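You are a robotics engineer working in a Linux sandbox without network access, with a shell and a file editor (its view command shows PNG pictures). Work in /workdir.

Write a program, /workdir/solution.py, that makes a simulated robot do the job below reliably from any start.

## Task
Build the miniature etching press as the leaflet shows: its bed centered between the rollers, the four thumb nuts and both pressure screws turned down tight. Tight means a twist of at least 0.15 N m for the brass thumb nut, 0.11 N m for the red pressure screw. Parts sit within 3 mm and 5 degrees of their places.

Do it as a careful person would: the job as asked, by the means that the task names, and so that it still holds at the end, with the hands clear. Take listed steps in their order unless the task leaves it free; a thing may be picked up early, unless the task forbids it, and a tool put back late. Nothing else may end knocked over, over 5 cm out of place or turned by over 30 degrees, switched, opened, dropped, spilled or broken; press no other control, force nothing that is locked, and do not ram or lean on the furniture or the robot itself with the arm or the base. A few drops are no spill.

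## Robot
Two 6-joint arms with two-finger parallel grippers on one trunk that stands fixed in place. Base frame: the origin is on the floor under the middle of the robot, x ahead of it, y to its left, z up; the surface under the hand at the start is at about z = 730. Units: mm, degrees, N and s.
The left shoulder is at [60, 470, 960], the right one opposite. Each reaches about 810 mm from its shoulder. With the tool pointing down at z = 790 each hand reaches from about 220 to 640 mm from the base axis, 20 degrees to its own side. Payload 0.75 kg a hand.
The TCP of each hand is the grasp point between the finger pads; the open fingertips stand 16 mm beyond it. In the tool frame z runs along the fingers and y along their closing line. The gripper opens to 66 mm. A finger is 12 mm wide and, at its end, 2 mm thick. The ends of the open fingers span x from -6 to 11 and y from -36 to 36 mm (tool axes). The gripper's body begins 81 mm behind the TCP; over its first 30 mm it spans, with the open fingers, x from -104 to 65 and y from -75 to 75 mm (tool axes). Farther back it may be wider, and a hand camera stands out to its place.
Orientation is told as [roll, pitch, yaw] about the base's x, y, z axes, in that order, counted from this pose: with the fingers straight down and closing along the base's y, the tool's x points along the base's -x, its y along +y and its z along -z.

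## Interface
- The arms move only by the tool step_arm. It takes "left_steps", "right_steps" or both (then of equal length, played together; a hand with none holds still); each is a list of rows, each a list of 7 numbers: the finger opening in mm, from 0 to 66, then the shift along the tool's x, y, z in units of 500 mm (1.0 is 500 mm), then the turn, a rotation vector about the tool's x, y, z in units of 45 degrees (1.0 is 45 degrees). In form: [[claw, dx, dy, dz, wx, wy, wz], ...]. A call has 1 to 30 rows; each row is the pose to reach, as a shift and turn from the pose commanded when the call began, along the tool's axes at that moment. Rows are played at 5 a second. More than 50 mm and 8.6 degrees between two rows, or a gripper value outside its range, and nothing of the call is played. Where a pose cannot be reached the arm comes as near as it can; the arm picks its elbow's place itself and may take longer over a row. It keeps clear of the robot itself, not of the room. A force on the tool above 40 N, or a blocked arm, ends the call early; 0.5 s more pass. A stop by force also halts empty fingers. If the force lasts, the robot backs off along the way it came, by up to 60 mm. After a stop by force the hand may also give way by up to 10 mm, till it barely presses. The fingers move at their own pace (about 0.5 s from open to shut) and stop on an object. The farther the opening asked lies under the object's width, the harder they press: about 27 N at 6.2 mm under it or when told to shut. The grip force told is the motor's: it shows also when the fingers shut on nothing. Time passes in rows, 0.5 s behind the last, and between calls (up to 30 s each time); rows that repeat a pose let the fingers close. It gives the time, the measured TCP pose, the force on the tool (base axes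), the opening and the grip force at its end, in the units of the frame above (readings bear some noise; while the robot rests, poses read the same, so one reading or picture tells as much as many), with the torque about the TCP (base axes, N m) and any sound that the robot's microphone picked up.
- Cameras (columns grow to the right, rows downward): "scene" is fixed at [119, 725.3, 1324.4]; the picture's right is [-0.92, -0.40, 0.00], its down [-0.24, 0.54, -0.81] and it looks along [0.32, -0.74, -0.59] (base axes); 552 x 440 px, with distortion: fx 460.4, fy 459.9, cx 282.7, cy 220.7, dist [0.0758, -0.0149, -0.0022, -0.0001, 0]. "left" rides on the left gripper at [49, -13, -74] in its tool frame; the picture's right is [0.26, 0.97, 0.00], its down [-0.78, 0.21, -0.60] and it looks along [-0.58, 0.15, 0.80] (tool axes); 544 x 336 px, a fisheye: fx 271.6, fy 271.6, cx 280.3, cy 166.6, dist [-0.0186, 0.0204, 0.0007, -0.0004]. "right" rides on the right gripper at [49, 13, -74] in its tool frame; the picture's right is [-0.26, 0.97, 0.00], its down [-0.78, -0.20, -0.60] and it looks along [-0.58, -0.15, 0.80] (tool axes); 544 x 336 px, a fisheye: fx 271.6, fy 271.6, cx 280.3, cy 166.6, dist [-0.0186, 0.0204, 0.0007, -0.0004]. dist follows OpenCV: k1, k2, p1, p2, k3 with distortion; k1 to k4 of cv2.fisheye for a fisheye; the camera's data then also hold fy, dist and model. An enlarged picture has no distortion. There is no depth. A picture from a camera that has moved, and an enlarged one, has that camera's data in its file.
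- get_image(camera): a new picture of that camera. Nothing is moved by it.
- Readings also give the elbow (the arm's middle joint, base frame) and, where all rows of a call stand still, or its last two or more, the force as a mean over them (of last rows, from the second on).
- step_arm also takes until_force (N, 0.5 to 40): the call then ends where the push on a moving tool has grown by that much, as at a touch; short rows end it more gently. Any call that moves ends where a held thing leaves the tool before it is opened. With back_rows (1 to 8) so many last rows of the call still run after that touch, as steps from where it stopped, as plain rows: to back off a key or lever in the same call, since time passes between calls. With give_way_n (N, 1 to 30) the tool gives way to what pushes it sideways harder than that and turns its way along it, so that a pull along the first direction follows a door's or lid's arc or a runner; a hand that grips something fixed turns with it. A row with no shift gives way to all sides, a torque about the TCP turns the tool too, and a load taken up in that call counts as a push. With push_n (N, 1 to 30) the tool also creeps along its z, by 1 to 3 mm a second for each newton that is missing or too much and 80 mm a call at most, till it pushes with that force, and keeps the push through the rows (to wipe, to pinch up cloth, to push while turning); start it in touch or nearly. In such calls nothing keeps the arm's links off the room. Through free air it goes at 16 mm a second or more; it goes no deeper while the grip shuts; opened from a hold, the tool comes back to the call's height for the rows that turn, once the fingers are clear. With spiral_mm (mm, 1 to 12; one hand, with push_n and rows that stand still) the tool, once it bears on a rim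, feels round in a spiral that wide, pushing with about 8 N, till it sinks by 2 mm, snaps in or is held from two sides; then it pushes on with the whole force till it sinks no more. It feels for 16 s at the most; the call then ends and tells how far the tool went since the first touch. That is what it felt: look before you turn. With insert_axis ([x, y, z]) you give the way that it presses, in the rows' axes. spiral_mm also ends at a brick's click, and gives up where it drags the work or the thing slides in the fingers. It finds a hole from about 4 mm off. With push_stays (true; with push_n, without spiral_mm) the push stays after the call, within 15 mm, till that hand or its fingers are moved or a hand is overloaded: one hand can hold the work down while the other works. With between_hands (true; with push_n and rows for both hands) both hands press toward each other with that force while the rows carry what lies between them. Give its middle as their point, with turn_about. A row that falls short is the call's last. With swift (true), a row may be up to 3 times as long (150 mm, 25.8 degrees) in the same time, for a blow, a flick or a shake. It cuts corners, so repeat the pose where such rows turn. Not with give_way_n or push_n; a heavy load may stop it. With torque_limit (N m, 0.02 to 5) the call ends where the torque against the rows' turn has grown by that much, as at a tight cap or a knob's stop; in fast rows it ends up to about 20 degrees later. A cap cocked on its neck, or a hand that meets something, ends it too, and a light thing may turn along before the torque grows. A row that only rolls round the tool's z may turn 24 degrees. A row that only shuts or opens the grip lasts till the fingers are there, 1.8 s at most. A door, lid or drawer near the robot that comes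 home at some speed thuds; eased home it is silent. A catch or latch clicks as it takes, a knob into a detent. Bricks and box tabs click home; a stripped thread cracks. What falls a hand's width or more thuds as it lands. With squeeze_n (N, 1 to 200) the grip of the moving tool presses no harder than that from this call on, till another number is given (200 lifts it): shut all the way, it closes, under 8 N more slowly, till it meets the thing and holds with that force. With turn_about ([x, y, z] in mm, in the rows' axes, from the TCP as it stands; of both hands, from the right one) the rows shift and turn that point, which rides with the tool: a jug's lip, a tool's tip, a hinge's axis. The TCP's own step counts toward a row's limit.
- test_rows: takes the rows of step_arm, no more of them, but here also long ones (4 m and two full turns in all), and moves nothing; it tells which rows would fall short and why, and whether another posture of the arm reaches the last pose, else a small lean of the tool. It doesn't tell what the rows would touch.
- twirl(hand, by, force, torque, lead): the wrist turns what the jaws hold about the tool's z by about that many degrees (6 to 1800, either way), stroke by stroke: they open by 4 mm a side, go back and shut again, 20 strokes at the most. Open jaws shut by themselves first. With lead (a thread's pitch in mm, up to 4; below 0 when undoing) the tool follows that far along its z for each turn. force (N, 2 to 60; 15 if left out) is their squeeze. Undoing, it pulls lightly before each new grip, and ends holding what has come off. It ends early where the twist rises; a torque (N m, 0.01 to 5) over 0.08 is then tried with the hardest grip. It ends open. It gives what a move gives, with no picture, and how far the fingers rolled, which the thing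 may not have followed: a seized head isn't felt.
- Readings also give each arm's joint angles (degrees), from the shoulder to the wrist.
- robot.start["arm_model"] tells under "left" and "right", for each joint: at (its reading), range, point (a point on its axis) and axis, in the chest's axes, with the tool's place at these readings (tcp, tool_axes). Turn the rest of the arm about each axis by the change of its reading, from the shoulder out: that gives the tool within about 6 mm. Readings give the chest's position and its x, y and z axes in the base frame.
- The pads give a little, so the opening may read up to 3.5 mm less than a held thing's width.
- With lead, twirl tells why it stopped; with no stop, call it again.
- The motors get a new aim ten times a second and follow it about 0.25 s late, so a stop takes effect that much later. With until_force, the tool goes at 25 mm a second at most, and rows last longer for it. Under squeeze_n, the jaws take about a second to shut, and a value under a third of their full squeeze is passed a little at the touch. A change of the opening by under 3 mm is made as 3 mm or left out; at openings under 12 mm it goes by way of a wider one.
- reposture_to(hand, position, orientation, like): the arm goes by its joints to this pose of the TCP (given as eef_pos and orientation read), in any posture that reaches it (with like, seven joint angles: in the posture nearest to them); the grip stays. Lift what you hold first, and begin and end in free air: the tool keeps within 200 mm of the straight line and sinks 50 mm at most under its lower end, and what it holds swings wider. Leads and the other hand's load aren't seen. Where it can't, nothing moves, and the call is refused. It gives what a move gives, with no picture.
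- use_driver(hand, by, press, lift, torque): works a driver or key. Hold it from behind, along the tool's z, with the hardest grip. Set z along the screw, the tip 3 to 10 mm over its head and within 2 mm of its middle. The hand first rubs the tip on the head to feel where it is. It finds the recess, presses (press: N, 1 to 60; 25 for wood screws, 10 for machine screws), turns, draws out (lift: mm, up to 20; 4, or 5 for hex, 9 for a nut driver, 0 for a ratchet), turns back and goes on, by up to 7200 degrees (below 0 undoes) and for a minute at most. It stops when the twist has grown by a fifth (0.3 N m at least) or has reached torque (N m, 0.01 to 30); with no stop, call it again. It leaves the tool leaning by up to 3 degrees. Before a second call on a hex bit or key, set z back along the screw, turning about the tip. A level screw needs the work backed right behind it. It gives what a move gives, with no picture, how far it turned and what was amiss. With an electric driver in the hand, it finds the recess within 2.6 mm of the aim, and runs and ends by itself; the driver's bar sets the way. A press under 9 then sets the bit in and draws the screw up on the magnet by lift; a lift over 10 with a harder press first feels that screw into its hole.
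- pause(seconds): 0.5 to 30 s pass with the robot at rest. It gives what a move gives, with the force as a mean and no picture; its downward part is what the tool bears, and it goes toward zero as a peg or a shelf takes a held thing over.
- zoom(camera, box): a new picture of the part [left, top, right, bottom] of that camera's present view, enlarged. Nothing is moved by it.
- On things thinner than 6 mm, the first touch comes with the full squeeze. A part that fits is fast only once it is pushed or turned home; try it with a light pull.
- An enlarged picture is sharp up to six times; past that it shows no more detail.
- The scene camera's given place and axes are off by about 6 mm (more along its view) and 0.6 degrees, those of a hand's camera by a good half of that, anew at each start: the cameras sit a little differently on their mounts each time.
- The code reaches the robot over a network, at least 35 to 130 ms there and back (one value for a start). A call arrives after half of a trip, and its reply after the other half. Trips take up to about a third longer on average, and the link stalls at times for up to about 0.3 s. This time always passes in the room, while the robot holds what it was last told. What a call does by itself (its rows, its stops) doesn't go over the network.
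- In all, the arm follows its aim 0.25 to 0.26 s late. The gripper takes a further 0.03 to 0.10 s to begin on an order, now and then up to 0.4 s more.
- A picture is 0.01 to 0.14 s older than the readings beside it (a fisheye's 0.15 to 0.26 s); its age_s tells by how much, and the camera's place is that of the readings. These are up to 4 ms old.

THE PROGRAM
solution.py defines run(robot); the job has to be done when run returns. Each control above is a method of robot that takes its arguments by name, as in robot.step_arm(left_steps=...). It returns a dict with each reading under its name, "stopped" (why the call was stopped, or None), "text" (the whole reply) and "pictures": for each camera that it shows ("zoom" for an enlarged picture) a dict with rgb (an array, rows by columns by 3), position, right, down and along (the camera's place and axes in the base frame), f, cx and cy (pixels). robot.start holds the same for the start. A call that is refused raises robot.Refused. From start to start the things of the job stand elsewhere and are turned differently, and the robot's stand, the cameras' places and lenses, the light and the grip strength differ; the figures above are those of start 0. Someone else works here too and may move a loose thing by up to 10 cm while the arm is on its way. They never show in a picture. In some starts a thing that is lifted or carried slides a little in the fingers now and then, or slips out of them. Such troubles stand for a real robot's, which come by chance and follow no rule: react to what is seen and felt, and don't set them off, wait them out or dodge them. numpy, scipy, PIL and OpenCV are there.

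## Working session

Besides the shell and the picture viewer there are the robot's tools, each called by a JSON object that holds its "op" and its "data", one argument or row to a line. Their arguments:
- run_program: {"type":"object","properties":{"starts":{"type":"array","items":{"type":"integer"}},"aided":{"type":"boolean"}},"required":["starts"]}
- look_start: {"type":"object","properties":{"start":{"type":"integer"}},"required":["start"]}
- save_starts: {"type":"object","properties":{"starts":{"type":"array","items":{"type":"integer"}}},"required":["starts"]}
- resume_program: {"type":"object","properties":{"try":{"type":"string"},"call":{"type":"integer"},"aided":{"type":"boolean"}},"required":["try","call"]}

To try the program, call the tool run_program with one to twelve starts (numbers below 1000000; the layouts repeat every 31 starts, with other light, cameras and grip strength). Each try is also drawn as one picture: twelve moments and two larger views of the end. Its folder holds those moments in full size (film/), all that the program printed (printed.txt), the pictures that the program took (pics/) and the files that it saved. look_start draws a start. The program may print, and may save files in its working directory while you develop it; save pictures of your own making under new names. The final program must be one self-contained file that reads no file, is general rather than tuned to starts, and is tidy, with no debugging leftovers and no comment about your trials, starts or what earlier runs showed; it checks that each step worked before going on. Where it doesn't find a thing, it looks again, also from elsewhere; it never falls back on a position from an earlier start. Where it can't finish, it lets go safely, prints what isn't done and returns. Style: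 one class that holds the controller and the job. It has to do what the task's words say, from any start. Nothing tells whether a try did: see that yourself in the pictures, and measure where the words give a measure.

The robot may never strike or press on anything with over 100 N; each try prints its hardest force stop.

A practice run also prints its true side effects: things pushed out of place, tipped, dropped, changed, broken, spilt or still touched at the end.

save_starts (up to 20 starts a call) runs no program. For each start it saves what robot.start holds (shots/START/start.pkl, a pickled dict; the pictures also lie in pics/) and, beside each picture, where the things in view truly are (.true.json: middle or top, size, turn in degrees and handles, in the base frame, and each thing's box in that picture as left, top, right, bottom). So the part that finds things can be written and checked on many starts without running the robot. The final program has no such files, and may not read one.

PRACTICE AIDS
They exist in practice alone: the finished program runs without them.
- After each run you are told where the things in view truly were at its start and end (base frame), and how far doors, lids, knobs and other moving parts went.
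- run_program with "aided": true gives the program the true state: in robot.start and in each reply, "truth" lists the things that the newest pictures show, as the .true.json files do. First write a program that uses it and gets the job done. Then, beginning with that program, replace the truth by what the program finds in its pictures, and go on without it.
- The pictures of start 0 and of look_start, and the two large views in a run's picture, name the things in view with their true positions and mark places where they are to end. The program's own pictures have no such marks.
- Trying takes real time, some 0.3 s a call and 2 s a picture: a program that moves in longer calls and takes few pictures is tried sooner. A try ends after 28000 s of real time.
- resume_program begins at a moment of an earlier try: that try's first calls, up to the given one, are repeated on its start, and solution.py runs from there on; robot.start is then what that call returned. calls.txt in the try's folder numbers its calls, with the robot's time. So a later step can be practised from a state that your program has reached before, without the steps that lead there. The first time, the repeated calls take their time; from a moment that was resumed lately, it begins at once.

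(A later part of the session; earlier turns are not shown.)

```bash
cd /workdir; cat src/c_vis.py src/d_core.py
```

```text
# ---------------------------------------------------------------- pictures (points are in the camera's axes)

def make_view(picture):
    told = shift(*picture['position'])
    told[:3, :3] = Rotation.from_matrix(np.array([picture[k] for k in ('right', 'down', 'along')]).T).as_matrix()
    rgb = np.ascontiguousarray(picture['rgb'])
    r, g, b = np.moveaxis(np.log(cv2.GaussianBlur(rgb.astype(np.float32), (0, 0), .8) + 14), 2, 0)
    return Record(rgb=rgb, told=told, size=np.array(rgb.shape[1::-1]), tone=np.dstack([(r + g + b) / 3, 1.2 * (r - g), .9 * (b - g)]),
                  f=np.array([picture['f'], picture.get('fy', picture['f'])]), centre=np.array([picture['cx'], picture['cy']]),
                  fisheye=np.r_[picture['dist'][::-1], 1] if picture.get('model') == 'fisheye' else None, responses={})


def project(view, points):
    p = np.atleast_2d(points)
    if view.fisheye is None:
        return p[:, :2] / np.maximum(p[:, 2:], 1.) * view.f + view.centre
    r = np.hypot(p[:, 0], p[:, 1]) + 1e-9
    t = np.arctan2(r, p[:, 2])
    return p[:, :2] * (t * np.polyval(view.fisheye, t * t) / r)[:, None] * view.f + view.centre


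def rays(view, pixels):
    xy = (np.atleast_2d(pixels) - view.centre) / view.f
    if view.fisheye is None:
        return unit(np.c_[xy, np.ones(len(xy))])
    t = bent = np.linalg.norm(xy, axis=1, keepdims=True) + 1e-9
    for _ in range(5):
        t = bent / np.polyval(view.fisheye, t * t)
    return np.c_[xy / bent * np.sin(t), np.cos(t)]


def inside(view, pixels, margin=3):
    return ((pixels >= margin) & (pixels <= view.size - 1 - margin)).all(-1)


def visible(view, shape, pose, blockers, spacing=6.):
    """The edge points that the picture should show, their directions, and what share they are of the unhindered view."""
    eye = inv(pose)[:3, 3]
    step = float(2 ** (np.round(2 * np.log2(spacing * norm(pose[:3, 3]) / view.f[0])) / 2))
    points, ways = edges(shape, step, eye)
    facing = (np.abs((ways * unit(eye - points)).sum(1)) < .97) & ~hides(shape, points, eye, -.12)
    seen = apply(pose, points)
    keep = facing & inside(view, project(view, seen)) & (seen[:, 2] > 15)
    for other, place, grow in blockers:
        back = inv(place)
        keep[keep] = ~hides(other, apply(back, seen[keep]), back[:3, 3], grow)
    return points[keep], ways[keep], keep.sum() / (facing.sum() + 1)


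def normals_at(view, pose, points, ways):
    pixels = project(view, apply(pose, points))
    along = unit(project(view, apply(pose, points + .2 * ways)) - pixels)
    return pixels, np.c_[-along[:, 1], along[:, 0]]


def match(view, pixels, normals, reach):
    """For each edge point: how far along its normal the likeliest colour step lies, and how clear that step is."""
    offsets = np.arange(-np.ceil(reach) - 2, np.ceil(reach) + 2.1)
    profile = 0
    for side in (-1.5, 0, 1.5):
        at = (pixels[:, None] + normals[:, None] * offsets[:, None] + side * normals[:, None, ::-1] * [1, -1]).astype(np.float32)
        profile = profile + cv2.remap(view.tone, at[..., 0], at[..., 1], cv2.INTER_LINEAR, borderMode=cv2.BORDER_REPLICATE) / 3
    slope = np.linalg.norm(profile[:, 2:] - profile[:, :-2], axis=2) / 2
    left, mid, right = slope[:, :-2], slope[:, 1:-1], slope[:, 2:]
    peak = (mid >= left) & (mid > right) & (mid > .012)
    offset = np.where(peak, offsets[2:-2] + .5 * (left - right) / np.minimum(left - 2 * mid + right, -1e-9), 0)
    trust = peak * np.minimum(mid / .07, 1) * (1 + np.minimum(mid, .3))
    best = np.argmax(trust / (1 + (offset / (.4 * reach)) ** 2), axis=1)
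    return offset[np.arange(len(best)), best], trust[np.arange(len(best)), best]


def stiffness(slack, pose=np.eye(4)):
    """The weight of a prior, in the axes of a thing at pose, that is off by slack (shifts, then turns) in outer axes."""
    axes = np.kron(np.eye(2), pose[:3, :3])
    return axes.T @ np.diag(1 / np.array(slack, float) ** 2) @ axes


def fit(view, shape, pose, blockers, stiff, reaches, prior=None):
    """Refines a pose on the picture's edges, looking as many pixels to either side as reaches gives for each round."""
    prior, information = pose if prior is None else prior, stiff
    for turn, reach in enumerate(reaches):
        if turn % 2 == 0:
            points, ways, whole = visible(view, shape, pose, blockers)
        if len(points) < 12:
            return Record(pose=pose, score=0., points=points, whole=whole, information=information)
        pixels, normals = normals_at(view, pose, points, ways)
        offset, trust = match(view, pixels, normals, reach)
        goal = (pixels * normals).sum(1) + offset
        for _ in range(3):
            place, *nudged = ((project(view, apply(pose @ n, points)) * normals).sum(1) for n in [np.eye(4), *NUDGES])
            jacobian = (np.array(nudged) - place).T / .01
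            weight = .3 * trust / (1 + ((goal - place) / (.35 * reach)) ** 2) ** 2 * (2 / reach) ** 2
            information = jacobian.T @ (weight[:, None] * jacobian) + stiff
            pull = jacobian.T @ (weight * (goal - place)) - stiff @ untwist(inv(prior) @ pose)
            pose = pose @ twist(np.linalg.solve(information, pull))
    offset, trust = match(view, *normals_at(view, pose, points, ways), 3)
    score = float(np.mean(np.minimum(trust * 2, 1) * np.exp(-(offset / 2) ** 2)))
    return Record(pose=pose, score=score, points=points, whole=whole, information=information)


def polish(view, shape, found, blockers, stiff, enough=.8):
    """Tries to better a middling fit by starting anew from poses around it."""
    turn = min(160 / shape.radius, 8)
    for _ in range(3):
        if found.score > enough or not len(found.points):
            break
        centre = shift(*found.points.mean(0))
        fits = [fit(view, shape, found.pose @ centre @ twist(sign * size * row) @ inv(centre), blockers, stiff, (*reaches, 5, 3, 2, 2))
                for row in np.diag([3, 3, 3, turn, turn, turn]) for sign in (-1, 1) for size, reaches in ((1, (12, 8)), (.6, ()))]
        best = max(fits, key=lambda other: other.score)
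        if best.score < found.score + .02:
            break
        found = best
    return found


def slopes(view):
    """The products of the colours' gradients at each pixel, and how clear an edge they make."""
    gx, gy = (cv2.Sobel(view.tone, cv2.CV_32F, *d, scale=1 / 8) for d in ((1, 0), (0, 1)))
    xx, xy, yy = (gx * gx).sum(2), (gx * gy).sum(2), (gy * gy).sum(2)
    return xx, xy, yy, np.clip((np.sqrt(xx + yy) - .012) / .05, 0, 1)


def responses(view, blur):
    """For eight edge directions: how near each pixel lies to such an edge."""
    if blur not in view.responses:
        xx, xy, yy, strength = slopes(view)
        maps = []
        for k in range(8):
            c, s = np.cos(k * np.pi / 8), np.sin(k * np.pi / 8)
            layer = (strength * ((c * c * xx + 2 * c * s * xy + s * s * yy) / (xx + yy + 1e-9)) ** 6).astype(np.float32)
            maps.append(cv2.GaussianBlur(cv2.dilate(layer, np.ones((blur | 1,) * 2, np.uint8)), (0, 0), .6 * blur))
        view.responses[blur] = np.array(maps)
    return view.responses[blur]


def search(view, shape, poses, blockers, radius, blur=5, keep=3):
    """The best of the poses, each shifted across the line of sight by up to radius pixels."""
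    maps = np.pad(responses(view, blur), ((0, 0), (radius, radius), (radius, radius)))
    stride = max(1, blur * 3 // 4)
    grid = np.arange(-(radius // stride), radius // stride + 1) * stride
    found = []
    for pose in poses:
        points, ways, _ = visible(view, shape, pose, blockers, spacing=10.)
        if len(points) < 10:
            continue
        pixels, normals = normals_at(view, pose, points, ways)
        way = np.round(np.arctan2(normals[:, 1], normals[:, 0]) * 8 / np.pi).astype(int) % 8
        u, v = (np.round(pixels).astype(int) + radius).T
        score = maps[way[:, None, None], v[:, None, None] + grid[:, None], u[:, None, None] + grid].mean(0)
        dv, du = np.unravel_index(score.argmax(), score.shape)
        a, b = rays(view, [pixels.mean(0), pixels.mean(0) + [grid[du], grid[dv]]])
        found.append((score.max(), shift(*(b - a) * np.linalg.norm(apply(pose, points), axis=1).mean()) @ pose))
    return [pose for _, pose in sorted(found, key=lambda f: -f[0])[:keep]]


def colours(view, table):
    """A mask for each colour of the job, told from the table's own colour in this camera."""
    red, blue = view.tone[..., 1] - table[0], view.tone[..., 2] - table[1]
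    glare = (view.tone[..., 0] > 5.25) & (red > .06) & (red < .3) & (blue < 0)
    return {'table': (np.hypot(red, blue) < .065) & (view.tone[..., 0] > 3.9),
            'blue': (red < -.12) & (blue > .1),
            'brass': (blue < -.17) & (blue < -.85 * red) | glare,
            'wood': (red > .17) & (blue < -.3 * red) & (blue > -.85 * red) | glare,
            'orange': (red > .33) & (red < .85) & (blue > -.4 * red),
            'red': (red > .75) & (blue > -.3 * red),
            'grey': (np.hypot(red - .11, blue - .07) < .075) & (red + blue > .08)}


def pixels_of(view, pose, points):
    u, v = np.clip(project(view, apply(pose, points)).round(), 0, view.size - 1).astype(int).T
    return v, u


def share_on(mask, view, pose, points):
    """The share of a shape's points that fall on the mask."""
    return mask[pixels_of(view, pose, points)].sum() / (len(points) + 1e-9)


def explained(view, shape, found):
    """The share of the picture's edges within a fit's outline that the fit accounts for."""
    strength, dots = slopes(view)[3], np.zeros(view.size[::-1], bool)
    dots[pixels_of(view, found.pose, found.points)] = True
    return strength[grown(dots, 4)].sum() / (strength[grown(silhouette(view, shape, found.pose), 4)].sum() + 1)


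def ground_points(view, camera, height=TABLE):
    """Where each pixel's ray meets the level at that height."""
    v, u = np.mgrid[:view.size[1], :view.size[0]]
    ways = rays(view, np.c_[u.ravel(), v.ravel()]) @ camera[:3, :3].T
    points = camera[:3, 3] + ways * ((height - camera[2, 3]) / np.minimum(ways[:, 2:], -.05))
    return points.reshape(*u.shape, 3)


def silhouette(view, shape, pose):
    mask = np.zeros(view.size[::-1], np.uint8)
    for corners in shape.hulls:
        points = apply(pose, corners)
        if points[:, 2].min() > 5:
            cv2.fillConvexPoly(mask, cv2.convexHull(project(view, points).round().astype(np.int32)), 1)
    return mask > 0


def grown(mask, pixels):
    return cv2.dilate(mask.astype(np.uint8), cv2.getStructuringElement(cv2.MORPH_ELLIPSE, (2 * pixels + 1,) * 2)) > 0


# ---------------------------------------------------------------- the robot and the job

EYES = {'left': twist([48.8, -13.3, -73.8, -31.1, -24., 72.45]), 'right': twist([48.5, 11.7, -74.4, -25.6, -33.4, 100.8])}
DROOP = np.array([0, .5, .3, 0, .6, 0])
DROOP_LIMITS = (-1, -.3, -1, -2, -1.2, -2), (1, 1.6, 2, 2, 1.6, 2)
REACH, EASY = 594., 574.
CLEAR = TABLE + 150.
TOW_END = 312.
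STROKE = 300.
CELL, MAP_CORNER, MAP_SIZE = 4., np.array([120., -600.]), (180, 300)


def cells_of(points):
    return ((points[..., :2] - MAP_CORNER) / CELL).astype(int)


class PressBuilder:
    """The controller for both arms, and the job."""

    def __init__(self, robot):
        self.robot, self.reading = robot, robot.start
        self.left, self.right = self.arms = [
            Record(name=name, side=side, slots=slots, eye=EYES[name], opening=66., held=None, grip=None, balks=0,
                   span=0., goal=None, droop=DROOP, command=None, lens=make_view(robot.start['pictures'][name]), table=None)
            for name, side, slots in (('left', 1, slice(0, 6)), ('right', -1, slice(6, 12)))]
        # What the joints' readings are off by, for both arms, then the frame's x, y and turn.
        self.belief = np.zeros(15)
        self.doubt = np.diag(np.r_[[2, 2, 2, 3.5, 3.5, 3.5] * 2, 50, 50, 20] ** 2)
        self.things, self.frame, self.middle, self.last_places = [], a_thing(FRAME, shift(z=TABLE)), None, {}
        self.bare, self.rest_drawn = np.zeros(MAP_SIZE, bool), False
        for arm in self.arms:
            arm.command = forward(arm.side, self.read_joints(arm) - DROOP)

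    # ------------------------------------------------------------ readings and motion

    def call(self, control, **arguments):
        reply = getattr(self.robot, control)(**arguments)
        if 'left_eef_pos' in reply:
            for arm in self.arms:
                key = arm.name + '_joint angles'
                moved = np.abs(np.subtract(reply[key], self.reading[key])).max()
                self.doubt[arm.slots, arm.slots] += np.eye(6) * min(.002 * moved, .1)
            self.reading = reply
        return reply

    def read_joints(self, arm):
        pose = shift(*self.reading[arm.name + '_eef_pos'])
        pose[:3, :3] = Rotation.from_euler('xyz', self.reading[arm.name + '_orientation'], degrees=True).as_matrix()
        return inverse(arm.side, pose @ DOWN)

    def tool(self, arm):
        """Where the tool truly is."""
        return forward(arm.side, self.read_joints(arm) + self.belief[arm.slots])

    def camera(self, arm):
        return self.tool(arm) @ arm.eye

    def width(self, arm):
        return self.reading[arm.name + '_gripper_width']

    def reaches(self, arm, pose, limit=REACH):
        joints = inverse(arm.side, pose) - self.belief[arm.slots]
        return norm(wrist(arm.side, pose)) < limit and (joints > JOINT_LOW).all() and (joints < JOINT_HIGH).all()

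    def drawn_in(self, arm, pose):
        """The pose, righted and moved level toward the shoulder as far as it takes to be in reach."""
        for _ in range(4):
            joints = inverse(arm.side, pose)
            bent = joints[4] - self.belief[arm.slots][4] - JOINT_HIGH[4] - 1
            if bent > 0:
                pose = placed(forward(arm.side, joints - bent * np.eye(6)[4]), pose[:3, 3])
            x, y, z = wrist(arm.side, pose)
            over = np.hypot(x, y) - np.sqrt((REACH + 2) ** 2 - z * z)
            pose = shift(*unit([-x, -y]) * max(over, 0)) @ pose
        return pose

    def aim(self, arm, pose, droop=None):
        """The command that brings the tool to this true pose."""
        return forward(arm.side, inverse(arm.side, pose) - self.belief[arm.slots] - (arm.droop if droop is None else droop))

    def learn_droop(self, arm, share=1.):
        """Learns how the joints lag behind their command; more than the limits would come from a touch."""
        lag = self.read_joints(arm) - inverse(arm.side, arm.command)
        arm.droop = np.clip(arm.droop + share * (lag - arm.droop), *DROOP_LIMITS)

    def follow(self, arm, command, reply):
        """Keeps track of the command; after a move that ended early the robot holds the pose that it has reached."""
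        arm.command, shortfalls = command, re.findall(r'short by ([\d.]+) mm', reply['text'])
        if reply['stopped'] or shortfalls and float(shortfalls[-1]) > 8:
            arm.command, arm.droop = forward(arm.side, self.read_joints(arm) - DROOP), DROOP
        if reply['stopped'] or shortfalls:
            raise RuntimeError(reply['stopped'] or 'a pose was out of reach')

    def play(self, arm, commands, **options):
        """Sends one row for each command."""
        for first in range(0, len(commands), 20):
            chunk = commands[first:first + 20]
            rows = [[float(arm.opening), *(untwist(inv(arm.command) @ c) / [500, 500, 500, 45, 45, 45]).tolist()] for c in chunk]
            self.follow(arm, chunk[-1], self.call('step_arm', **{arm.name + '_steps': rows}, **options))

    def glide(self, arm, poses, pace=12., rest=1, **options):
        """Moves along straight lines through true poses, by `pace` mm a row."""
        commands = [arm.command]
        for goal in (self.aim(arm, pose) for pose in poses):
            start = commands[-1]
            way = untwist(inv(start) @ goal)
            count = int(max(norm(way[:3]) / pace, norm(way[3:]) / 6)) + 1
            commands += [blend(start, goal, (k + 1) / count) for k in range(count)]
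        self.play(arm, commands[1:] + commands[-1:] * rest, **options)

    def reposture(self, arm, pose):
        """Goes to a true pose by the joints; this also makes the commanded pose known again."""
        command = self.aim(arm, pose)
        try:
            reply = self.call('reposture_to', hand=arm.name, position=command[:3, 3].tolist(),
                              orientation=Rotation.from_matrix((command @ DOWN)[:3, :3]).as_euler('xyz', degrees=True).tolist(),
                              like=np.insert(inverse(arm.side, command), 2, 0).tolist())
        except self.robot.Refused:
            self.glide(arm, joint_way(arm.side, self.tool(arm), pose)[1:], 30)
        else:
            self.follow(arm, command, reply)

    def lowest(self, arm, pose):
        points = np.r_[hand_shape(66).corners, apply(arm.grip, arm.held.kind.shape.corners) if arm.held else np.zeros((0, 3))]
        return apply(pose, points)[:, 2].min()

    def travel(self, arm, pose):
        other = self.right if arm is self.left else self.left
        if self.tool(other)[1, 3] * other.side < 380:
            self.park(other)
        self.swing(arm, pose)

    def swing(self, arm, pose, level=CLEAR):
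        """Goes up, across and down to a pose."""
        arm.droop = DROOP
        ends = [self.tool(arm), pose]
        for extra in range(0, 100, 10):
            start, goal = (self.drawn_in(arm, shift(z=max(0, level + extra - self.lowest(arm, p))) @ p) for p in ends)
            if min(self.lowest(arm, p) for p in joint_way(arm.side, start, goal)) > level - 8:
                break
        if start[2, 3] > ends[0][2, 3] + 8:
            self.glide(arm, [self.drawn_in(arm, placed(ends[0], [*ends[0][:2, 3], start[2, 3]]))], 30, 0)
        self.reposture(arm, goal)
        self.glide(arm, [pose], 25)

    def park(self, arm):
        self.swing(arm, shift(330, 450 * arm.side, TABLE + 230) @ DOWN)

    def set_opening(self, arm, opening, **options):
        arm.opening = opening
        self.play(arm, [arm.command], **options)

    def hop(self, arm, pose, rise=30., share=1.):
        """Comes down on a pose from above, always the same way, so that the joints' friction repeats and can be learnt."""
        out = unit([*wrist(arm.side, pose)[:2], 0])
        above = self.drawn_in(arm, shift(z=rise) @ pose)
        aside = shift(*(15 * UP + 8 * np.cross(UP, out) - 12 * out)) @ above
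        if not self.is_free(arm, aside, self.width(arm), arm.held):
            aside = shift(z=15) @ above
        self.glide(arm, [above, self.drawn_in(arm, aside), above, pose], 8)
        self.learn_droop(arm, share)

    def sink(self, arm, depth, press=5.):
        """Goes straight down by depth, asking for at most `press` mm more; returns how far short it stays."""
        level, asked, short = self.tool(arm)[2, 3] - depth, 0., depth
        while short > .6 and asked < depth + press - .5 and asked - (depth - short) < press + 2:
            step = min(max(short, 1.5), depth + press - asked, 15)
            count = int(step / 3) + 1
            self.play(arm, [shift(z=-step * (k + 1) / count) @ arm.command for k in range(count)])
            asked, short = asked + step, self.tool(arm)[2, 3] - level
        return short

    def rising_droop(self, arm):
        """By how much the joints lag behind their command while the hand goes up."""
        return np.array([0, norm(wrist(arm.side, self.tool(arm))) / 235, .95, 0, -.1, 0])

    def relax(self, arm):
        """Commands the pose that the hand has, so that it no longer strains against what it touches."""
        self.play(arm, [self.aim(arm, self.tool(arm), (DROOP + self.rising_droop(arm)) / 2)])

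    def rise(self, arm, height, way=UP):
        """Goes straight up; the first row takes up the joints' friction, which would else swing the fingers inward."""
        here, droop = self.tool(arm), self.rising_droop(arm)
        commands = [self.aim(arm, self.drawn_in(arm, shift(*z * way) @ here), droop)
                    for z in np.r_[0, 3, 7, np.arange(12, height, 10), height] if z <= height]
        self.play(arm, [blend(arm.command, commands[0], .5), *commands])
```

```bash
cd /workdir; cat src/e_look.py
```

```text
    # ------------------------------------------------------------ looking

    def zoom(self, arm, point, radius):
        """An enlarged picture of what lies within radius of a point given in the camera's axes."""
        u, v = project(arm.lens, point)[0]
        half = np.clip(272 * radius / norm(point), 36, 166)
        u, v = np.clip(u, half, 543 - half), np.clip(v, half, 335 - half)
        box = [int(u - half), int(v - half), int(u + half), int(v + half)]
        return make_view(self.call('zoom', camera=arm.name, box=box)['pictures']['zoom'])

    def zoom_on(self, arm, thing, doubt):
        return self.zoom(arm, apply(inv(self.camera(arm)), thing.pose[:3, 3]), 1.1 * thing.kind.shape.radius + doubt + 4)

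    def calibrate_eye(self, arm):
        """Finds how the camera sits on the hand from the fingers in its picture."""
        self.set_opening(arm, 30)
        fingers, nominal = tip_shape(self.width(arm)), inv(EYES[arm.name])
        view = self.zoom(arm, nominal[:3, 3], 45)
        best = max((fit(view, fingers, pose, (), stiffness((5, 5, 5, .35, .35, .35)), (20, 16, 12, 8, 5, 3, 2, 2), nominal)
                    for pose in search(view, fingers, [nominal @ shift(z=z) for z in (-5, 0, 5)], (), 70, blur=8)),
                   key=lambda found: found.score)
        if best.score > .7:
            arm.eye = inv(best.pose)
        self.set_opening(arm, 66)
        return best.score > .7

    def vantage(self, arm, point, distance, turn=0., lean=0.):
        """A tool pose that shows the point between the open fingers, leaning out as far as the reach asks."""
        across = np.cross(np.subtract(point, shoulder(arm.side)), UP)
        for more in range(0, 80, 3):
            pose = twist([0, 0, 0, *unit(across) * (lean + more)]) @ rot('z', turn) @ DOWN
            pose = placed(pose, point - pose[:3, :3] @ (arm.eye[:3, 3] + distance * unit([-.4, 0, 1])))
            if norm(wrist(arm.side, pose)) < REACH - 10:
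                break
        return pose

    def blockers(self, arm, thing):
        """What may hide a thing from the camera, in the camera's axes."""
        back = inv(self.camera(arm))
        found = [(finger_shape(self.width(arm)), inv(arm.eye), .8)]
        for other in self.things:
            if other is arm.held and other is not thing:
                found.append((other.kind.shape, inv(arm.eye) @ arm.grip, .5))
            elif other is not thing and not (thing.kind is REST and other.host is thing) and norm((other.pose - thing.pose)[:3, 3]) < 200:
                found.append((other.kind.shape, back @ other.pose, .3))
        return found

    def recognise(self, arm, view, thing, poses, doubt, tilt=2.):
        """The best fit of a thing near one of the poses, which may be off by doubt mm, and how well the colours agree."""
        shape, back, blockers = thing.shape, inv(self.camera(arm)), self.blockers(arm, thing)
        poses, again = [back @ pose for pose in poses], self.knows(thing) and not thing.host and poses[0] is thing.pose
        scale = view.f[0] / norm(poses[0][:3, 3])
        wide = doubt > 2 and (len(poses) > 1 or doubt * scale > 12)
        if wide:
            poses = search(view, shape, poses, blockers, int(min(doubt * scale, 200)) + 4, keep=min(len(poses), 5))
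        slack = (10, 10, 2 * tilt, tilt, tilt, 15) if doubt > 2 else (doubt, doubt, doubt / 2, tilt, tilt, tilt)
        fits = [fit(view, shape, pose, blockers, stiffness(slack, inv(back) @ pose),
                    (16, 12, 8, 5, 3, 2, 2, 2) if wide else (8, 5, 3, 2, 2, 2)) for pose in poses]
        if not fits:
            return Record(score=0., good=False, points=())
        for found in fits:
            found.explains = explained(view, shape, found) if can_tumble(thing.kind) else 1.
        found = max(fits, key=lambda found: found.score * found.explains * min(len(found.points) / 40, 1))
        if thing.kind is REST and found.score > .35 or thing is self.frame or again:
            enough = .94 if thing.kind is BED else .8 if thing.kind in (FRAME, REST) else .65
            stiff = stiffness((10, 10, 4, 2, 2, 4), inv(back) @ found.pose)
            vars(found).update(vars(polish(view, shape, found, blockers, stiff, enough)))
        masks = colours(view, arm.table)
        found.tint, found.bare = (share_on(mask, view, found.pose, found.points)
                                  for mask in (grown(masks[thing.kind.colour], 4), ~grown(~masks['table'], 3)))
        found.good = (found.score > thing.kind.merit - .05 and found.tint >= thing.kind.tint and len(found.points) > 25
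                      and found.bare < (.45 if found.score > .72 or thing.kind in ROLLERS else .25))
        return found

    def absorb(self, arm, found, thing):
        """Corrects the belief about the joints by a fit of a thing whose height and tilt are known.

        A sight of the frame that the joints can't explain means that it has been moved.
        """
        sight = unit(inv(found.pose)[:3, 3]) * norm(found.pose[:3, 3]) * .004
        noise = np.linalg.inv(found.information) + np.diag([.15] * 3 + [.1 if thing is self.frame else 1.5] * 3) ** 2
        noise[:3, :3] += np.outer(sight, sight)
        whiten, root = np.linalg.cholesky(np.linalg.inv(noise)).T, np.linalg.cholesky(self.doubt)
        joints, known = self.read_joints(arm), placed(thing.pose, [0, 0, thing.pose[2, 3]])
        seen = self.camera(arm) @ found.pose
        turn = untwist(seen @ inv(known))[5]

        def unpack(x):
            belief = self.belief + root @ x[:15]
            if thing is self.frame:
                return belief, shift(*belief[12:14], TABLE) @ rot('z', belief[14])
            return belief, shift(*(seen[:2, 3] + x[15:17])) @ rot('z', turn + x[17]) @ known

        def misfit(x):
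            belief, pose = unpack(x)
            camera = forward(arm.side, joints + belief[arm.slots]) @ arm.eye
            return np.r_[whiten @ untwist(inv(camera @ found.pose) @ pose), x[:15], x[15:] / 100]

        solved = least_squares(misfit, np.zeros(18), method='lm')
        if thing is self.frame and solved.cost > 7 and self.doubt[12, 12] < 50:
            self.loosen_frame(10, 8)
            return self.absorb(arm, found, thing)
        self.belief, thing.pose = unpack(solved.x)
        self.doubt = root @ np.linalg.inv(solved.jac.T @ solved.jac)[:15, :15] @ root.T
        self.settle()
        return 2 * solved.cost

    def settle(self):
        """Moves the frame to where it is believed to be, and with it and the roller rest what rides on them."""
        self.frame.pose = shift(*self.belief[12:14], TABLE) @ rot('z', self.belief[14])
        for thing in self.things:
            if thing.host:
                thing.pose = thing.host.pose @ thing.seat

    def loosen_frame(self, mm, degrees):
        self.doubt[12:, 12:] += np.diag([mm, mm, degrees]) ** 2

    def see_frame(self, arm, doubt=10., turns=(0,), tilt=2.):
        view = self.zoom(arm, apply(inv(self.camera(arm)) @ self.frame.pose, [0, 0, 45]), 105 + doubt)
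        for doubt, turns in (doubt, turns), (doubt + 15, sorted({*turns, -10, -5, 5, 10})):
            found = self.recognise(arm, view, self.frame, [self.frame.pose @ rot('z', turn) for turn in turns], doubt, tilt)
            if found.score > .6 and len(found.points) > (35 if doubt > 3 else 15):
                self.absorb(arm, found, self.frame)
                return True
            if self.is_hidden(arm, self.frame):
                break
        return False

    def is_hidden(self, arm, thing):
        """Whether too little of a thing is in view to tell where it is."""
        return len(visible(arm.lens, thing.kind.shape, inv(self.camera(arm)) @ thing.pose, self.blockers(arm, thing), 3.7)[0]) < 45

    def see(self, arm, thing, doubt=10.):
        """Finds a thing again near where it is believed to rest."""
        if thing is self.frame:
            self.loosen_frame(.5, .3)
            return self.see_frame(arm, doubt)
        if thing.host is self.frame:
            return self.see_seated(arm, thing, 4. if self.see(arm, self.frame, doubt) else 6.)
        if thing.host:
            return self.see(arm, thing.host, doubt)
        if thing.kind is REST:
            thing.shape = laden(other for other in self.things if other.host is thing)
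        view = self.zoom_on(arm, thing, doubt)
        found = self.recognise(arm, view, thing, [thing.pose], max(doubt, 3))
        seen = found.good and not (doubt > 3 and can_tumble(thing.kind) and self.lies_otherwise(arm, view, thing, found))
        if seen:
            self.absorb(arm, found, thing)
        return seen

    def lies_otherwise(self, arm, view, thing, found):
        """Whether another way of lying fits the picture clearly better, as it does when the thing has tipped over."""
        spot = apply(self.camera(arm) @ found.pose, thing.kind.middle)
        patch = Record(spot=spot, ray=spot - self.camera(arm)[:3, 3])
        others = (self.recognise(arm, view, thing, self.guesses(thing.kind, patch, rest), 9) for rest in thing.kind.rests)
        return any(other.good and other.score * other.explains > 1.12 * found.score * found.explains
                   and difference(thing.kind, other.pose, found.pose)[1] > 25 for other in others)

    def see_seated(self, arm, thing, doubt, others=()):
        """Measures how a part lies in the frame, trying other likely places too; a view that leaves it open doesn't count."""
        view = self.zoom_on(arm, thing, doubt)
        starts = [(thing.pose, slack) for slack in {min(doubt, 2), doubt}] + [(self.frame.pose @ other, 2) for other in others]
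        found = max((self.recognise(arm, view, thing, [pose], slack, slack / 2) for pose, slack in starts),
                    key=lambda found: found.good * found.score)
        seen = found.good and np.linalg.inv(found.information).diagonal()[:3].max() < (6 if thing.kind in (NUT, SCREW) else 1.7)
        if seen:
            thing.pose = self.camera(arm) @ found.pose
            thing.seat = inv(self.frame.pose) @ thing.pose
        return seen

    def see_neighbours(self, arm, thing):
        """Finds again what stands close by a thing, so that the room between them is known from one view."""
        for other in self.things:
            if (other is not thing and other is not thing.host and not other.host
                    and gap(thing.kind.shape, thing.pose, other.kind.shape, other.pose, 30) < 25):
                self.see(arm, other, 12)

    def see_held(self, arm, doubt=4.):
        """Measures how the held part sits in the fingers; it may have slid or turned between them."""
        shape, back, arm.held.pose = arm.held.kind.shape, inv(arm.eye), self.tool(arm) @ arm.grip
        view = self.zoom(arm, apply(back, arm.grip[:3, 3]), 1.1 * shape.radius + 6)
        blockers, stiff = self.blockers(arm, arm.held), stiffness((3, .7, 3, 2, 8, 3), arm.grip)
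        slid = [back @ shift(x, 0, z) @ arm.grip for x, z in ((0, 0), (-2.5, 0), (2.5, 0), (0, 2.5))]
        turned = [back @ shift(z=16) @ rot('y', a) @ shift(z=-16) @ arm.grip for a in range(-20, 21, 5)]
        starts = [(pose, (6, 4)) for pose in slid]
        starts += [(pose, (12, 8)) for pose in slid[:1] + search(view, shape, turned, blockers, int(doubt * view.f[0] / 105), keep=3)]
        fits = [fit(view, shape, pose, blockers, stiff, (*reaches, 5, 3, 2, 2, 2, 2)) for pose, reaches in starts]
        found = max(fits, key=lambda found: found.score + .02 * (found is fits[0]))
        enough = .94 if arm.held.kind is BED else arm.held.kind.merit + .05
        found = polish(view, shape, found, blockers, stiffness((3, 2, 3, 6, 8, 6), arm.grip), enough)
        seen = found.score > min(.5, arm.held.kind.merit - .05)
        if seen:
            arm.grip = nearest_alike(arm.held.kind, arm.eye @ found.pose, arm.grip)
        return seen

    def overview(self, arm):
        """A whole picture, where each of its pixels meets the table's level, and which of them do so nearby."""
        view, camera = make_view(self.call('get_image', camera=arm.name)['pictures'][arm.name]), self.camera(arm)
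        ground = ground_points(view, camera)
        cells = cells_of(ground)
        return view, ground, ((cells > 0) & (cells < MAP_SIZE)).all(2) & (np.linalg.norm(ground - camera[:3, 3], axis=2) < 620)

    def learn_table(self, arm):
        """Takes the commonest colour round the frame for the table's, or that well ahead of the robot till the frame is found."""
        view, ground, near = self.overview(arm)
        near &= np.linalg.norm(ground - self.frame.pose[:3, 3], axis=2) < 230 if self.things else ground[..., 0] > 380
        tones = view.tone[near & (view.tone[..., 0] > 4.5)][:, 1:]
        tones = tones[::len(tones) // 600 + 1]
        apart = np.linalg.norm(tones[:, None] - tones, axis=2)
        arm.table = np.median(tones[apart[(apart < .025).sum(1).argmax()] < .065], axis=0)

    def patches(self, arm):
        """Patches of colour in a whole picture that no known thing explains, largest first."""
        (view, ground, near), camera = self.overview(arm), self.camera(arm)
        masks = colours(view, arm.table)
        self.bare[tuple(cells_of(ground[near & ~grown(~masks['table'], 1)]).T)] = True
        for thing in self.things:
            pose = inv(camera) @ thing.pose
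            body = silhouette(view, thing.kind.shape, pose)
            shown = body.sum() > 40 and near[body].all() and inside(view, project(view, apply(pose, thing.kind.shape.corners))).all()
            if shown and thing is not self.frame and not thing.host and masks['table'][body].mean() > .75:
                self.forget(thing)
        size = np.abs(np.cross(np.gradient(ground, axis=0), np.gradient(ground, axis=1))[..., 2])
        found = []
        covers = [(thing.kind, grown(silhouette(view, thing.kind.shape, inv(camera) @ thing.pose), 3)) for thing in self.things]
        for colour in sorted({kind.colour for kind in KINDS}):
            mask = masks[colour] & near
            for kind, cover in covers:
                if kind is not BLOCK or colour != SCREW.colour:
                    mask &= ~cover
            mask = cv2.morphologyEx(mask.astype(np.uint8), cv2.MORPH_OPEN, np.ones((2, 2), np.uint8)) > 0
            boss = masks['brass'] & (colour == BRIDGE.colour)
            count, labels = cv2.connectedComponents(grown(mask | boss, 3).astype(np.uint8))
            for label in np.flatnonzero(np.bincount(labels[mask], size[mask], count) > 40):
                patch = (labels == label) & mask
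                around = grown(patch, 7) & ~grown(patch, 4)
                if (masks['table'] | masks['wood'])[around].mean() > .4 and patch.sum() > 12:
                    ray = camera[:3, :3] @ rays(view, np.argwhere(patch).mean(0)[::-1])[0]
                    found.append(Record(colour=colour, area=size[patch].sum(), ray=ray,
                                        spot=camera[:3, 3] + ray * (TABLE + 10 - camera[2, 3]) / ray[2]))
        return sorted(found, key=lambda patch: -patch.area)

    def guesses(self, kind, patch, rest):
        """Poses in which a thing of that kind would make this patch of colour."""
        poses = []
        for turn in range(0, 360, 10 if kind.shape.radius < 60 else 5):
            pose = shift(z=TABLE) @ rot('z', turn) @ rest
            if poses and difference(kind, pose, poses[0])[1] < 2:
                break
            spot = apply(pose, kind.middle)
            poses.append(shift(*(patch.spot + patch.ray * (spot[2] - patch.spot[2]) / patch.ray[2] - spot)) @ pose)
        return poses

    def loads(self, kind):
        """The sets of rollers that may lie on a thing of that kind, the fullest first; one that was lost may lie elsewhere."""
        rollers = [roller for roller in self.missing() if kind is REST and roller in ROLLERS]
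        return [load for count in (2, 1, 0) for load in combinations(rollers, count)
                if all(roller in load or roller.name in self.last_places for roller in rollers)]

    def shows_wheel(self, arm, view, found):
        red = grown(colours(view, arm.table)[WHEEL.colour], 4)
        return share_on(red, view, found.pose, found.points[found.points[:, 1] < -60]) > .6

    def face_wheel(self, arm, view, rest, found):
        """A fit of the rollers' rest that is turned so that the handwheel falls on red."""
        fits = (self.recognise(arm, view, rest, [self.camera(arm) @ found.pose @ turn], 2) for turn in HALF_TURN)
        return next((other for other in fits if other.score and self.shows_wheel(arm, view, other)), Record(score=0.))

    def identify(self, arm, patch, kinds):
        """Looks closely at a patch of colour and adds the thing that makes it, if it is of one of the kinds."""
        trials = [(kind, load, np.allclose(rest[2], kind.rests[0][2]) and load == self.loads(kind)[0], self.guesses(kind, patch, rest))
                  for kind in kinds if kind.colour == patch.colour and kind.area[0] < patch.area < kind.area[1]
                  for rest in kind.rests for load in self.loads(kind)]
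        if not trials:
            return
        radius = max(kind.shape.radius * (1.7 if kind is WHEEL else 1.1) for kind, *_ in trials)
        view = self.zoom(arm, apply(inv(self.camera(arm)), patch.spot), radius + 15)
        masks, results = colours(view, arm.table), []
        for kind, load, usual, poses in trials:
            thing = a_thing(kind, poses[0])
            riders = [a_thing(roller, shift(roller.cradle, 0, CRADLE), thing) for roller in load]
            if riders:
                thing.shape = laden(riders)
            found = self.recognise(arm, view, thing, poses, 6 + .3 * kind.shape.radius)
            if found.score and WHEEL in load:
                found = self.face_wheel(arm, view, thing, found)
            if found.score:
                body, seen = silhouette(view, thing.shape, found.pose), self.camera(arm) @ found.pose
                thing.pose = min(poses, key=lambda pose: norm(untwist(inv(pose) @ seen)[3:]) + abs(pose[2, 3] - seen[2, 3]))
                found.inside = (masks[patch.colour] & body).sum() / ((masks[patch.colour] & grown(body, 20)).sum() + 1)
                likely = usual or can_tumble(kind) and kind.name in self.last_places
                clear = found.good and (usual or len(found.points) > 70)
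                results.append((clear * found.score * found.inside * (1 if likely else .85), found, thing, riders))
        if results:
            merit, found, thing, riders = max(results, key=lambda result: result[0] * result[1].explains)
            enough = thing.kind.merit * (.85 if thing.kind.name in self.last_places else 1)
            if merit > enough and found.whole > .7 and len(found.points) > 40 and self.admit(arm, found, thing):
                self.things += [rider for rider in riders if rider.kind.name not in self.last_places]
                self.settle()

    def admit(self, arm, found, thing):
        """Adds a new thing, unless a larger one stands in that place; smaller ones there were seen wrongly."""
        pose = placed(self.camera(arm) @ found.pose, [*(self.camera(arm) @ found.pose)[:2, 3], thing.pose[2, 3]])
        rivals = [other for other in self.things if other.host is not self.frame
                  and {other.kind.name, thing.kind.name} != {SCREW.name, BLOCK.name}
                  and (found.score < .75 or other.kind.colour == thing.kind.colour or thing.kind in ROLLERS)
                  and norm((other.pose - pose)[:3, 3]) < 200 and gap(thing.shape, pose, other.kind.shape, other.pose, 1) < -2]
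        if any(other.kind.shape.radius >= thing.kind.shape.radius for other in rivals):
            return False
        for other in rivals:
            self.forget(other)
        self.absorb(arm, found, thing)
        self.things.append(thing)
        return True

    def forget(self, thing):
        gone = [other for other in self.things if other is thing or other.host is thing]
        self.last_places.update({other.kind.name: other.pose[:2, 3] for other in gone})
        self.things = [other for other in self.things if all(other is not one for one in gone)]

    def knows(self, thing):
        return any(other is thing for other in self.things)

    def missing(self):
        return [kind for kind in KINDS if sum(thing.kind is kind for thing in self.things) < kind.count]

    def table_outline(self):
        """The corners of as much of the table's top as has been seen."""
        bare = cv2.morphologyEx(self.bare.astype(np.uint8), cv2.MORPH_CLOSE, np.ones((3, 3), np.uint8))
        cells = np.argwhere(cv2.morphologyEx(bare, cv2.MORPH_OPEN, np.ones((7, 7), np.uint8)))
        return cv2.convexHull((MAP_CORNER + CELL * (cells + .5)).astype(np.float32))

    def scan(self, arm):
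        """Looks for the things that are missing in what the camera now shows."""
        patches, outline = self.patches(arm), self.table_outline()
        for patch in patches:
            if (patch.ray[2] < -.68 and cv2.pointPolygonTest(outline, patch.spot[:2].tolist(), True) > 4
                    and not any(norm(bridge.pose[:3, 3] - patch.spot) < 20 for bridge in self.loose(BRIDGE))):
                self.identify(arm, patch, [kind for kind in self.missing() if kind not in ROLLERS or self.loose(REST)])

    def loose(self, kind):
        return [thing for thing in self.things if thing.kind is kind and thing.host is not self.frame]

    def find_rider(self, arm, rest, kind):
        """Adds a roller of that kind if one lies on the rest, in a cradle or not, or is propped on its edge.

        Its bevels make it look a hundredth farther off than it is.
        """
        view, best = self.zoom_on(arm, rest, 45), Record(score=.7, riders=[])
        masks, back = colours(view, arm.table), inv(self.camera(arm))
        steel = ~masks['wood'] & ~masks['table'] & (view.tone[..., 0] > 4.4)
        for x, y in product(range(-96, 97, 16), repeat=2):
            ways = [lying(CRADLE + 2)] if max(abs(x), abs(y)) < 60 else [lying(17, 'x', tilt) for tilt in (-6, 6)]
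            rider = a_thing(kind, shift(x, y) @ ways[0], rest)
            if share_on(steel, view, back @ rider.pose, list(product(range(-8, 9, 2), range(-8, 9, 2), [0]))) < .4:
                continue
            poses = [rest.pose @ shift(x, y) @ rot('z', turn) @ way for turn in range(0, 360 if kind is WHEEL else 180, 5) for way in ways]
            found = self.recognise(arm, view, rider, poses, 12, 3)
            if found.good and found.score > best.score and (kind is ROLLER or self.shows_wheel(arm, view, found)):
                rider = a_thing(kind, inv(back @ rest.pose) @ placed(found.pose, .99 * found.pose[:3, 3]), rest)
                if (masks['wood'][silhouette(view, kind.shape, found.pose)].mean() < .4
                        and all(norm((other.pose - rider.pose)[:3, 3]) > 22 for other in self.things if other.kind in ROLLERS)):
                    best = Record(score=found.score, riders=[rider])
        self.things += best.riders

    def search_rest(self, turn):
        """Looks on the rest for missing rollers; for the plain one only when it can't be mistaken for the other."""
        for rest in self.loose(REST) if any(kind in ROLLERS for kind in self.missing()) else ():
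            arm = self.inspect(rest, turn)
            for kind in ROLLERS:
                if self.knows(rest) and kind in self.missing() and (kind is WHEEL or WHEEL not in self.missing()):
                    self.find_rider(arm, rest, kind)

    def look_for(self, kind):
        """Looks round the place where a thing was last lost, then everywhere."""
        self.empty_hands()
        place = self.last_places.setdefault(kind.name, self.middle)
        arm = self.left if place[1] > 0 else self.right
        for distance, turn in (260, 0), (340, -70), (340, 60):
            if kind in self.missing():
                self.travel(arm, self.vantage(arm, [*place, TABLE], distance, turn * arm.side, -15))
                self.scan(arm)
                self.search_rest(turn)
        if kind in self.missing():
            self.survey()

    def find_frame(self, arm):
        """Looks for the frame in a whole picture."""
        known, self.things = self.things, []
        patches, self.things = self.patches(arm), known
        for patch in patches:
            if patch.colour == FRAME.colour and patch.area > FRAME.area[0] / 2:
                before, self.belief[12:] = self.belief[12:].copy(), [*self.guesses(FRAME, patch, FRAME.rests[0])[0][:2, 3], 0]
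                self.loosen_frame(60, 30)
                self.settle()
                if self.see_frame(arm, 50, range(-60, 61, 8), 8):
                    return True
                self.belief[12:] = before
                self.settle()
        return False

    def view_frame(self, arm):
        """Looks at the frame from well above, wherever it has got to."""
        self.travel(arm, self.vantage(arm, apply(self.frame.pose, [0, 0, 40]), 310, -25 * arm.side))
        self.loosen_frame(10, 5)
        if not (self.see_frame(arm, 30, (-8, 0, 8), 4) or self.find_frame(arm)):
            raise RuntimeError("the frame can't be found")

    def calibrate(self):
        """Finds the frame, and from it how far the readings of both arms are off."""
        self.things = []
        for arm in self.arms:
            self.reposture(arm, shift(330, 400 * arm.side, TABLE + 270) @ rot('y', 15) @ DOWN)
        for arm in self.arms:
            self.calibrate_eye(arm)
            for x, y in (270, 70), (270, -20), (340, 150), (400, 40):
                self.travel(arm, shift(x, y * arm.side, TABLE + 260) @ rot('y', 10) @ DOWN)
                self.learn_table(arm)
                if self.see_frame(arm, 70, range(-12, 13, 6), 8) if self.things else self.find_frame(arm):
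                    self.things, self.middle = [self.frame], self.frame.pose[:2, 3]
                    break
            else:
                raise RuntimeError("the frame can't be found")
            for turn, lean in (-70, 0), (35, 25), (-25, 0):
                self.travel(arm, self.vantage(arm, apply(self.frame.pose, [0, 0, 40]), 290, turn * arm.side, lean))
                self.see_frame(arm, 30, (-4, 0, 4), 4)
            self.learn_table(arm)

    def survey(self):
        """Looks over the table till every thing is found."""
        x0, y0 = self.middle
        for turn, distance in (0, 370), (-60, 300), (50, 300):
            for arm in self.arms:
                for x, y in (-170, 30), (-130, 260), (90, 300), (90, 130):
                    if self.missing() or not turn:
                        self.travel(arm, self.vantage(arm, [x0 + x, y0 + y * arm.side, TABLE], distance, turn * arm.side, -15))
                        self.scan(arm)
            self.search_rest(turn)
            if not self.missing():
                return
```

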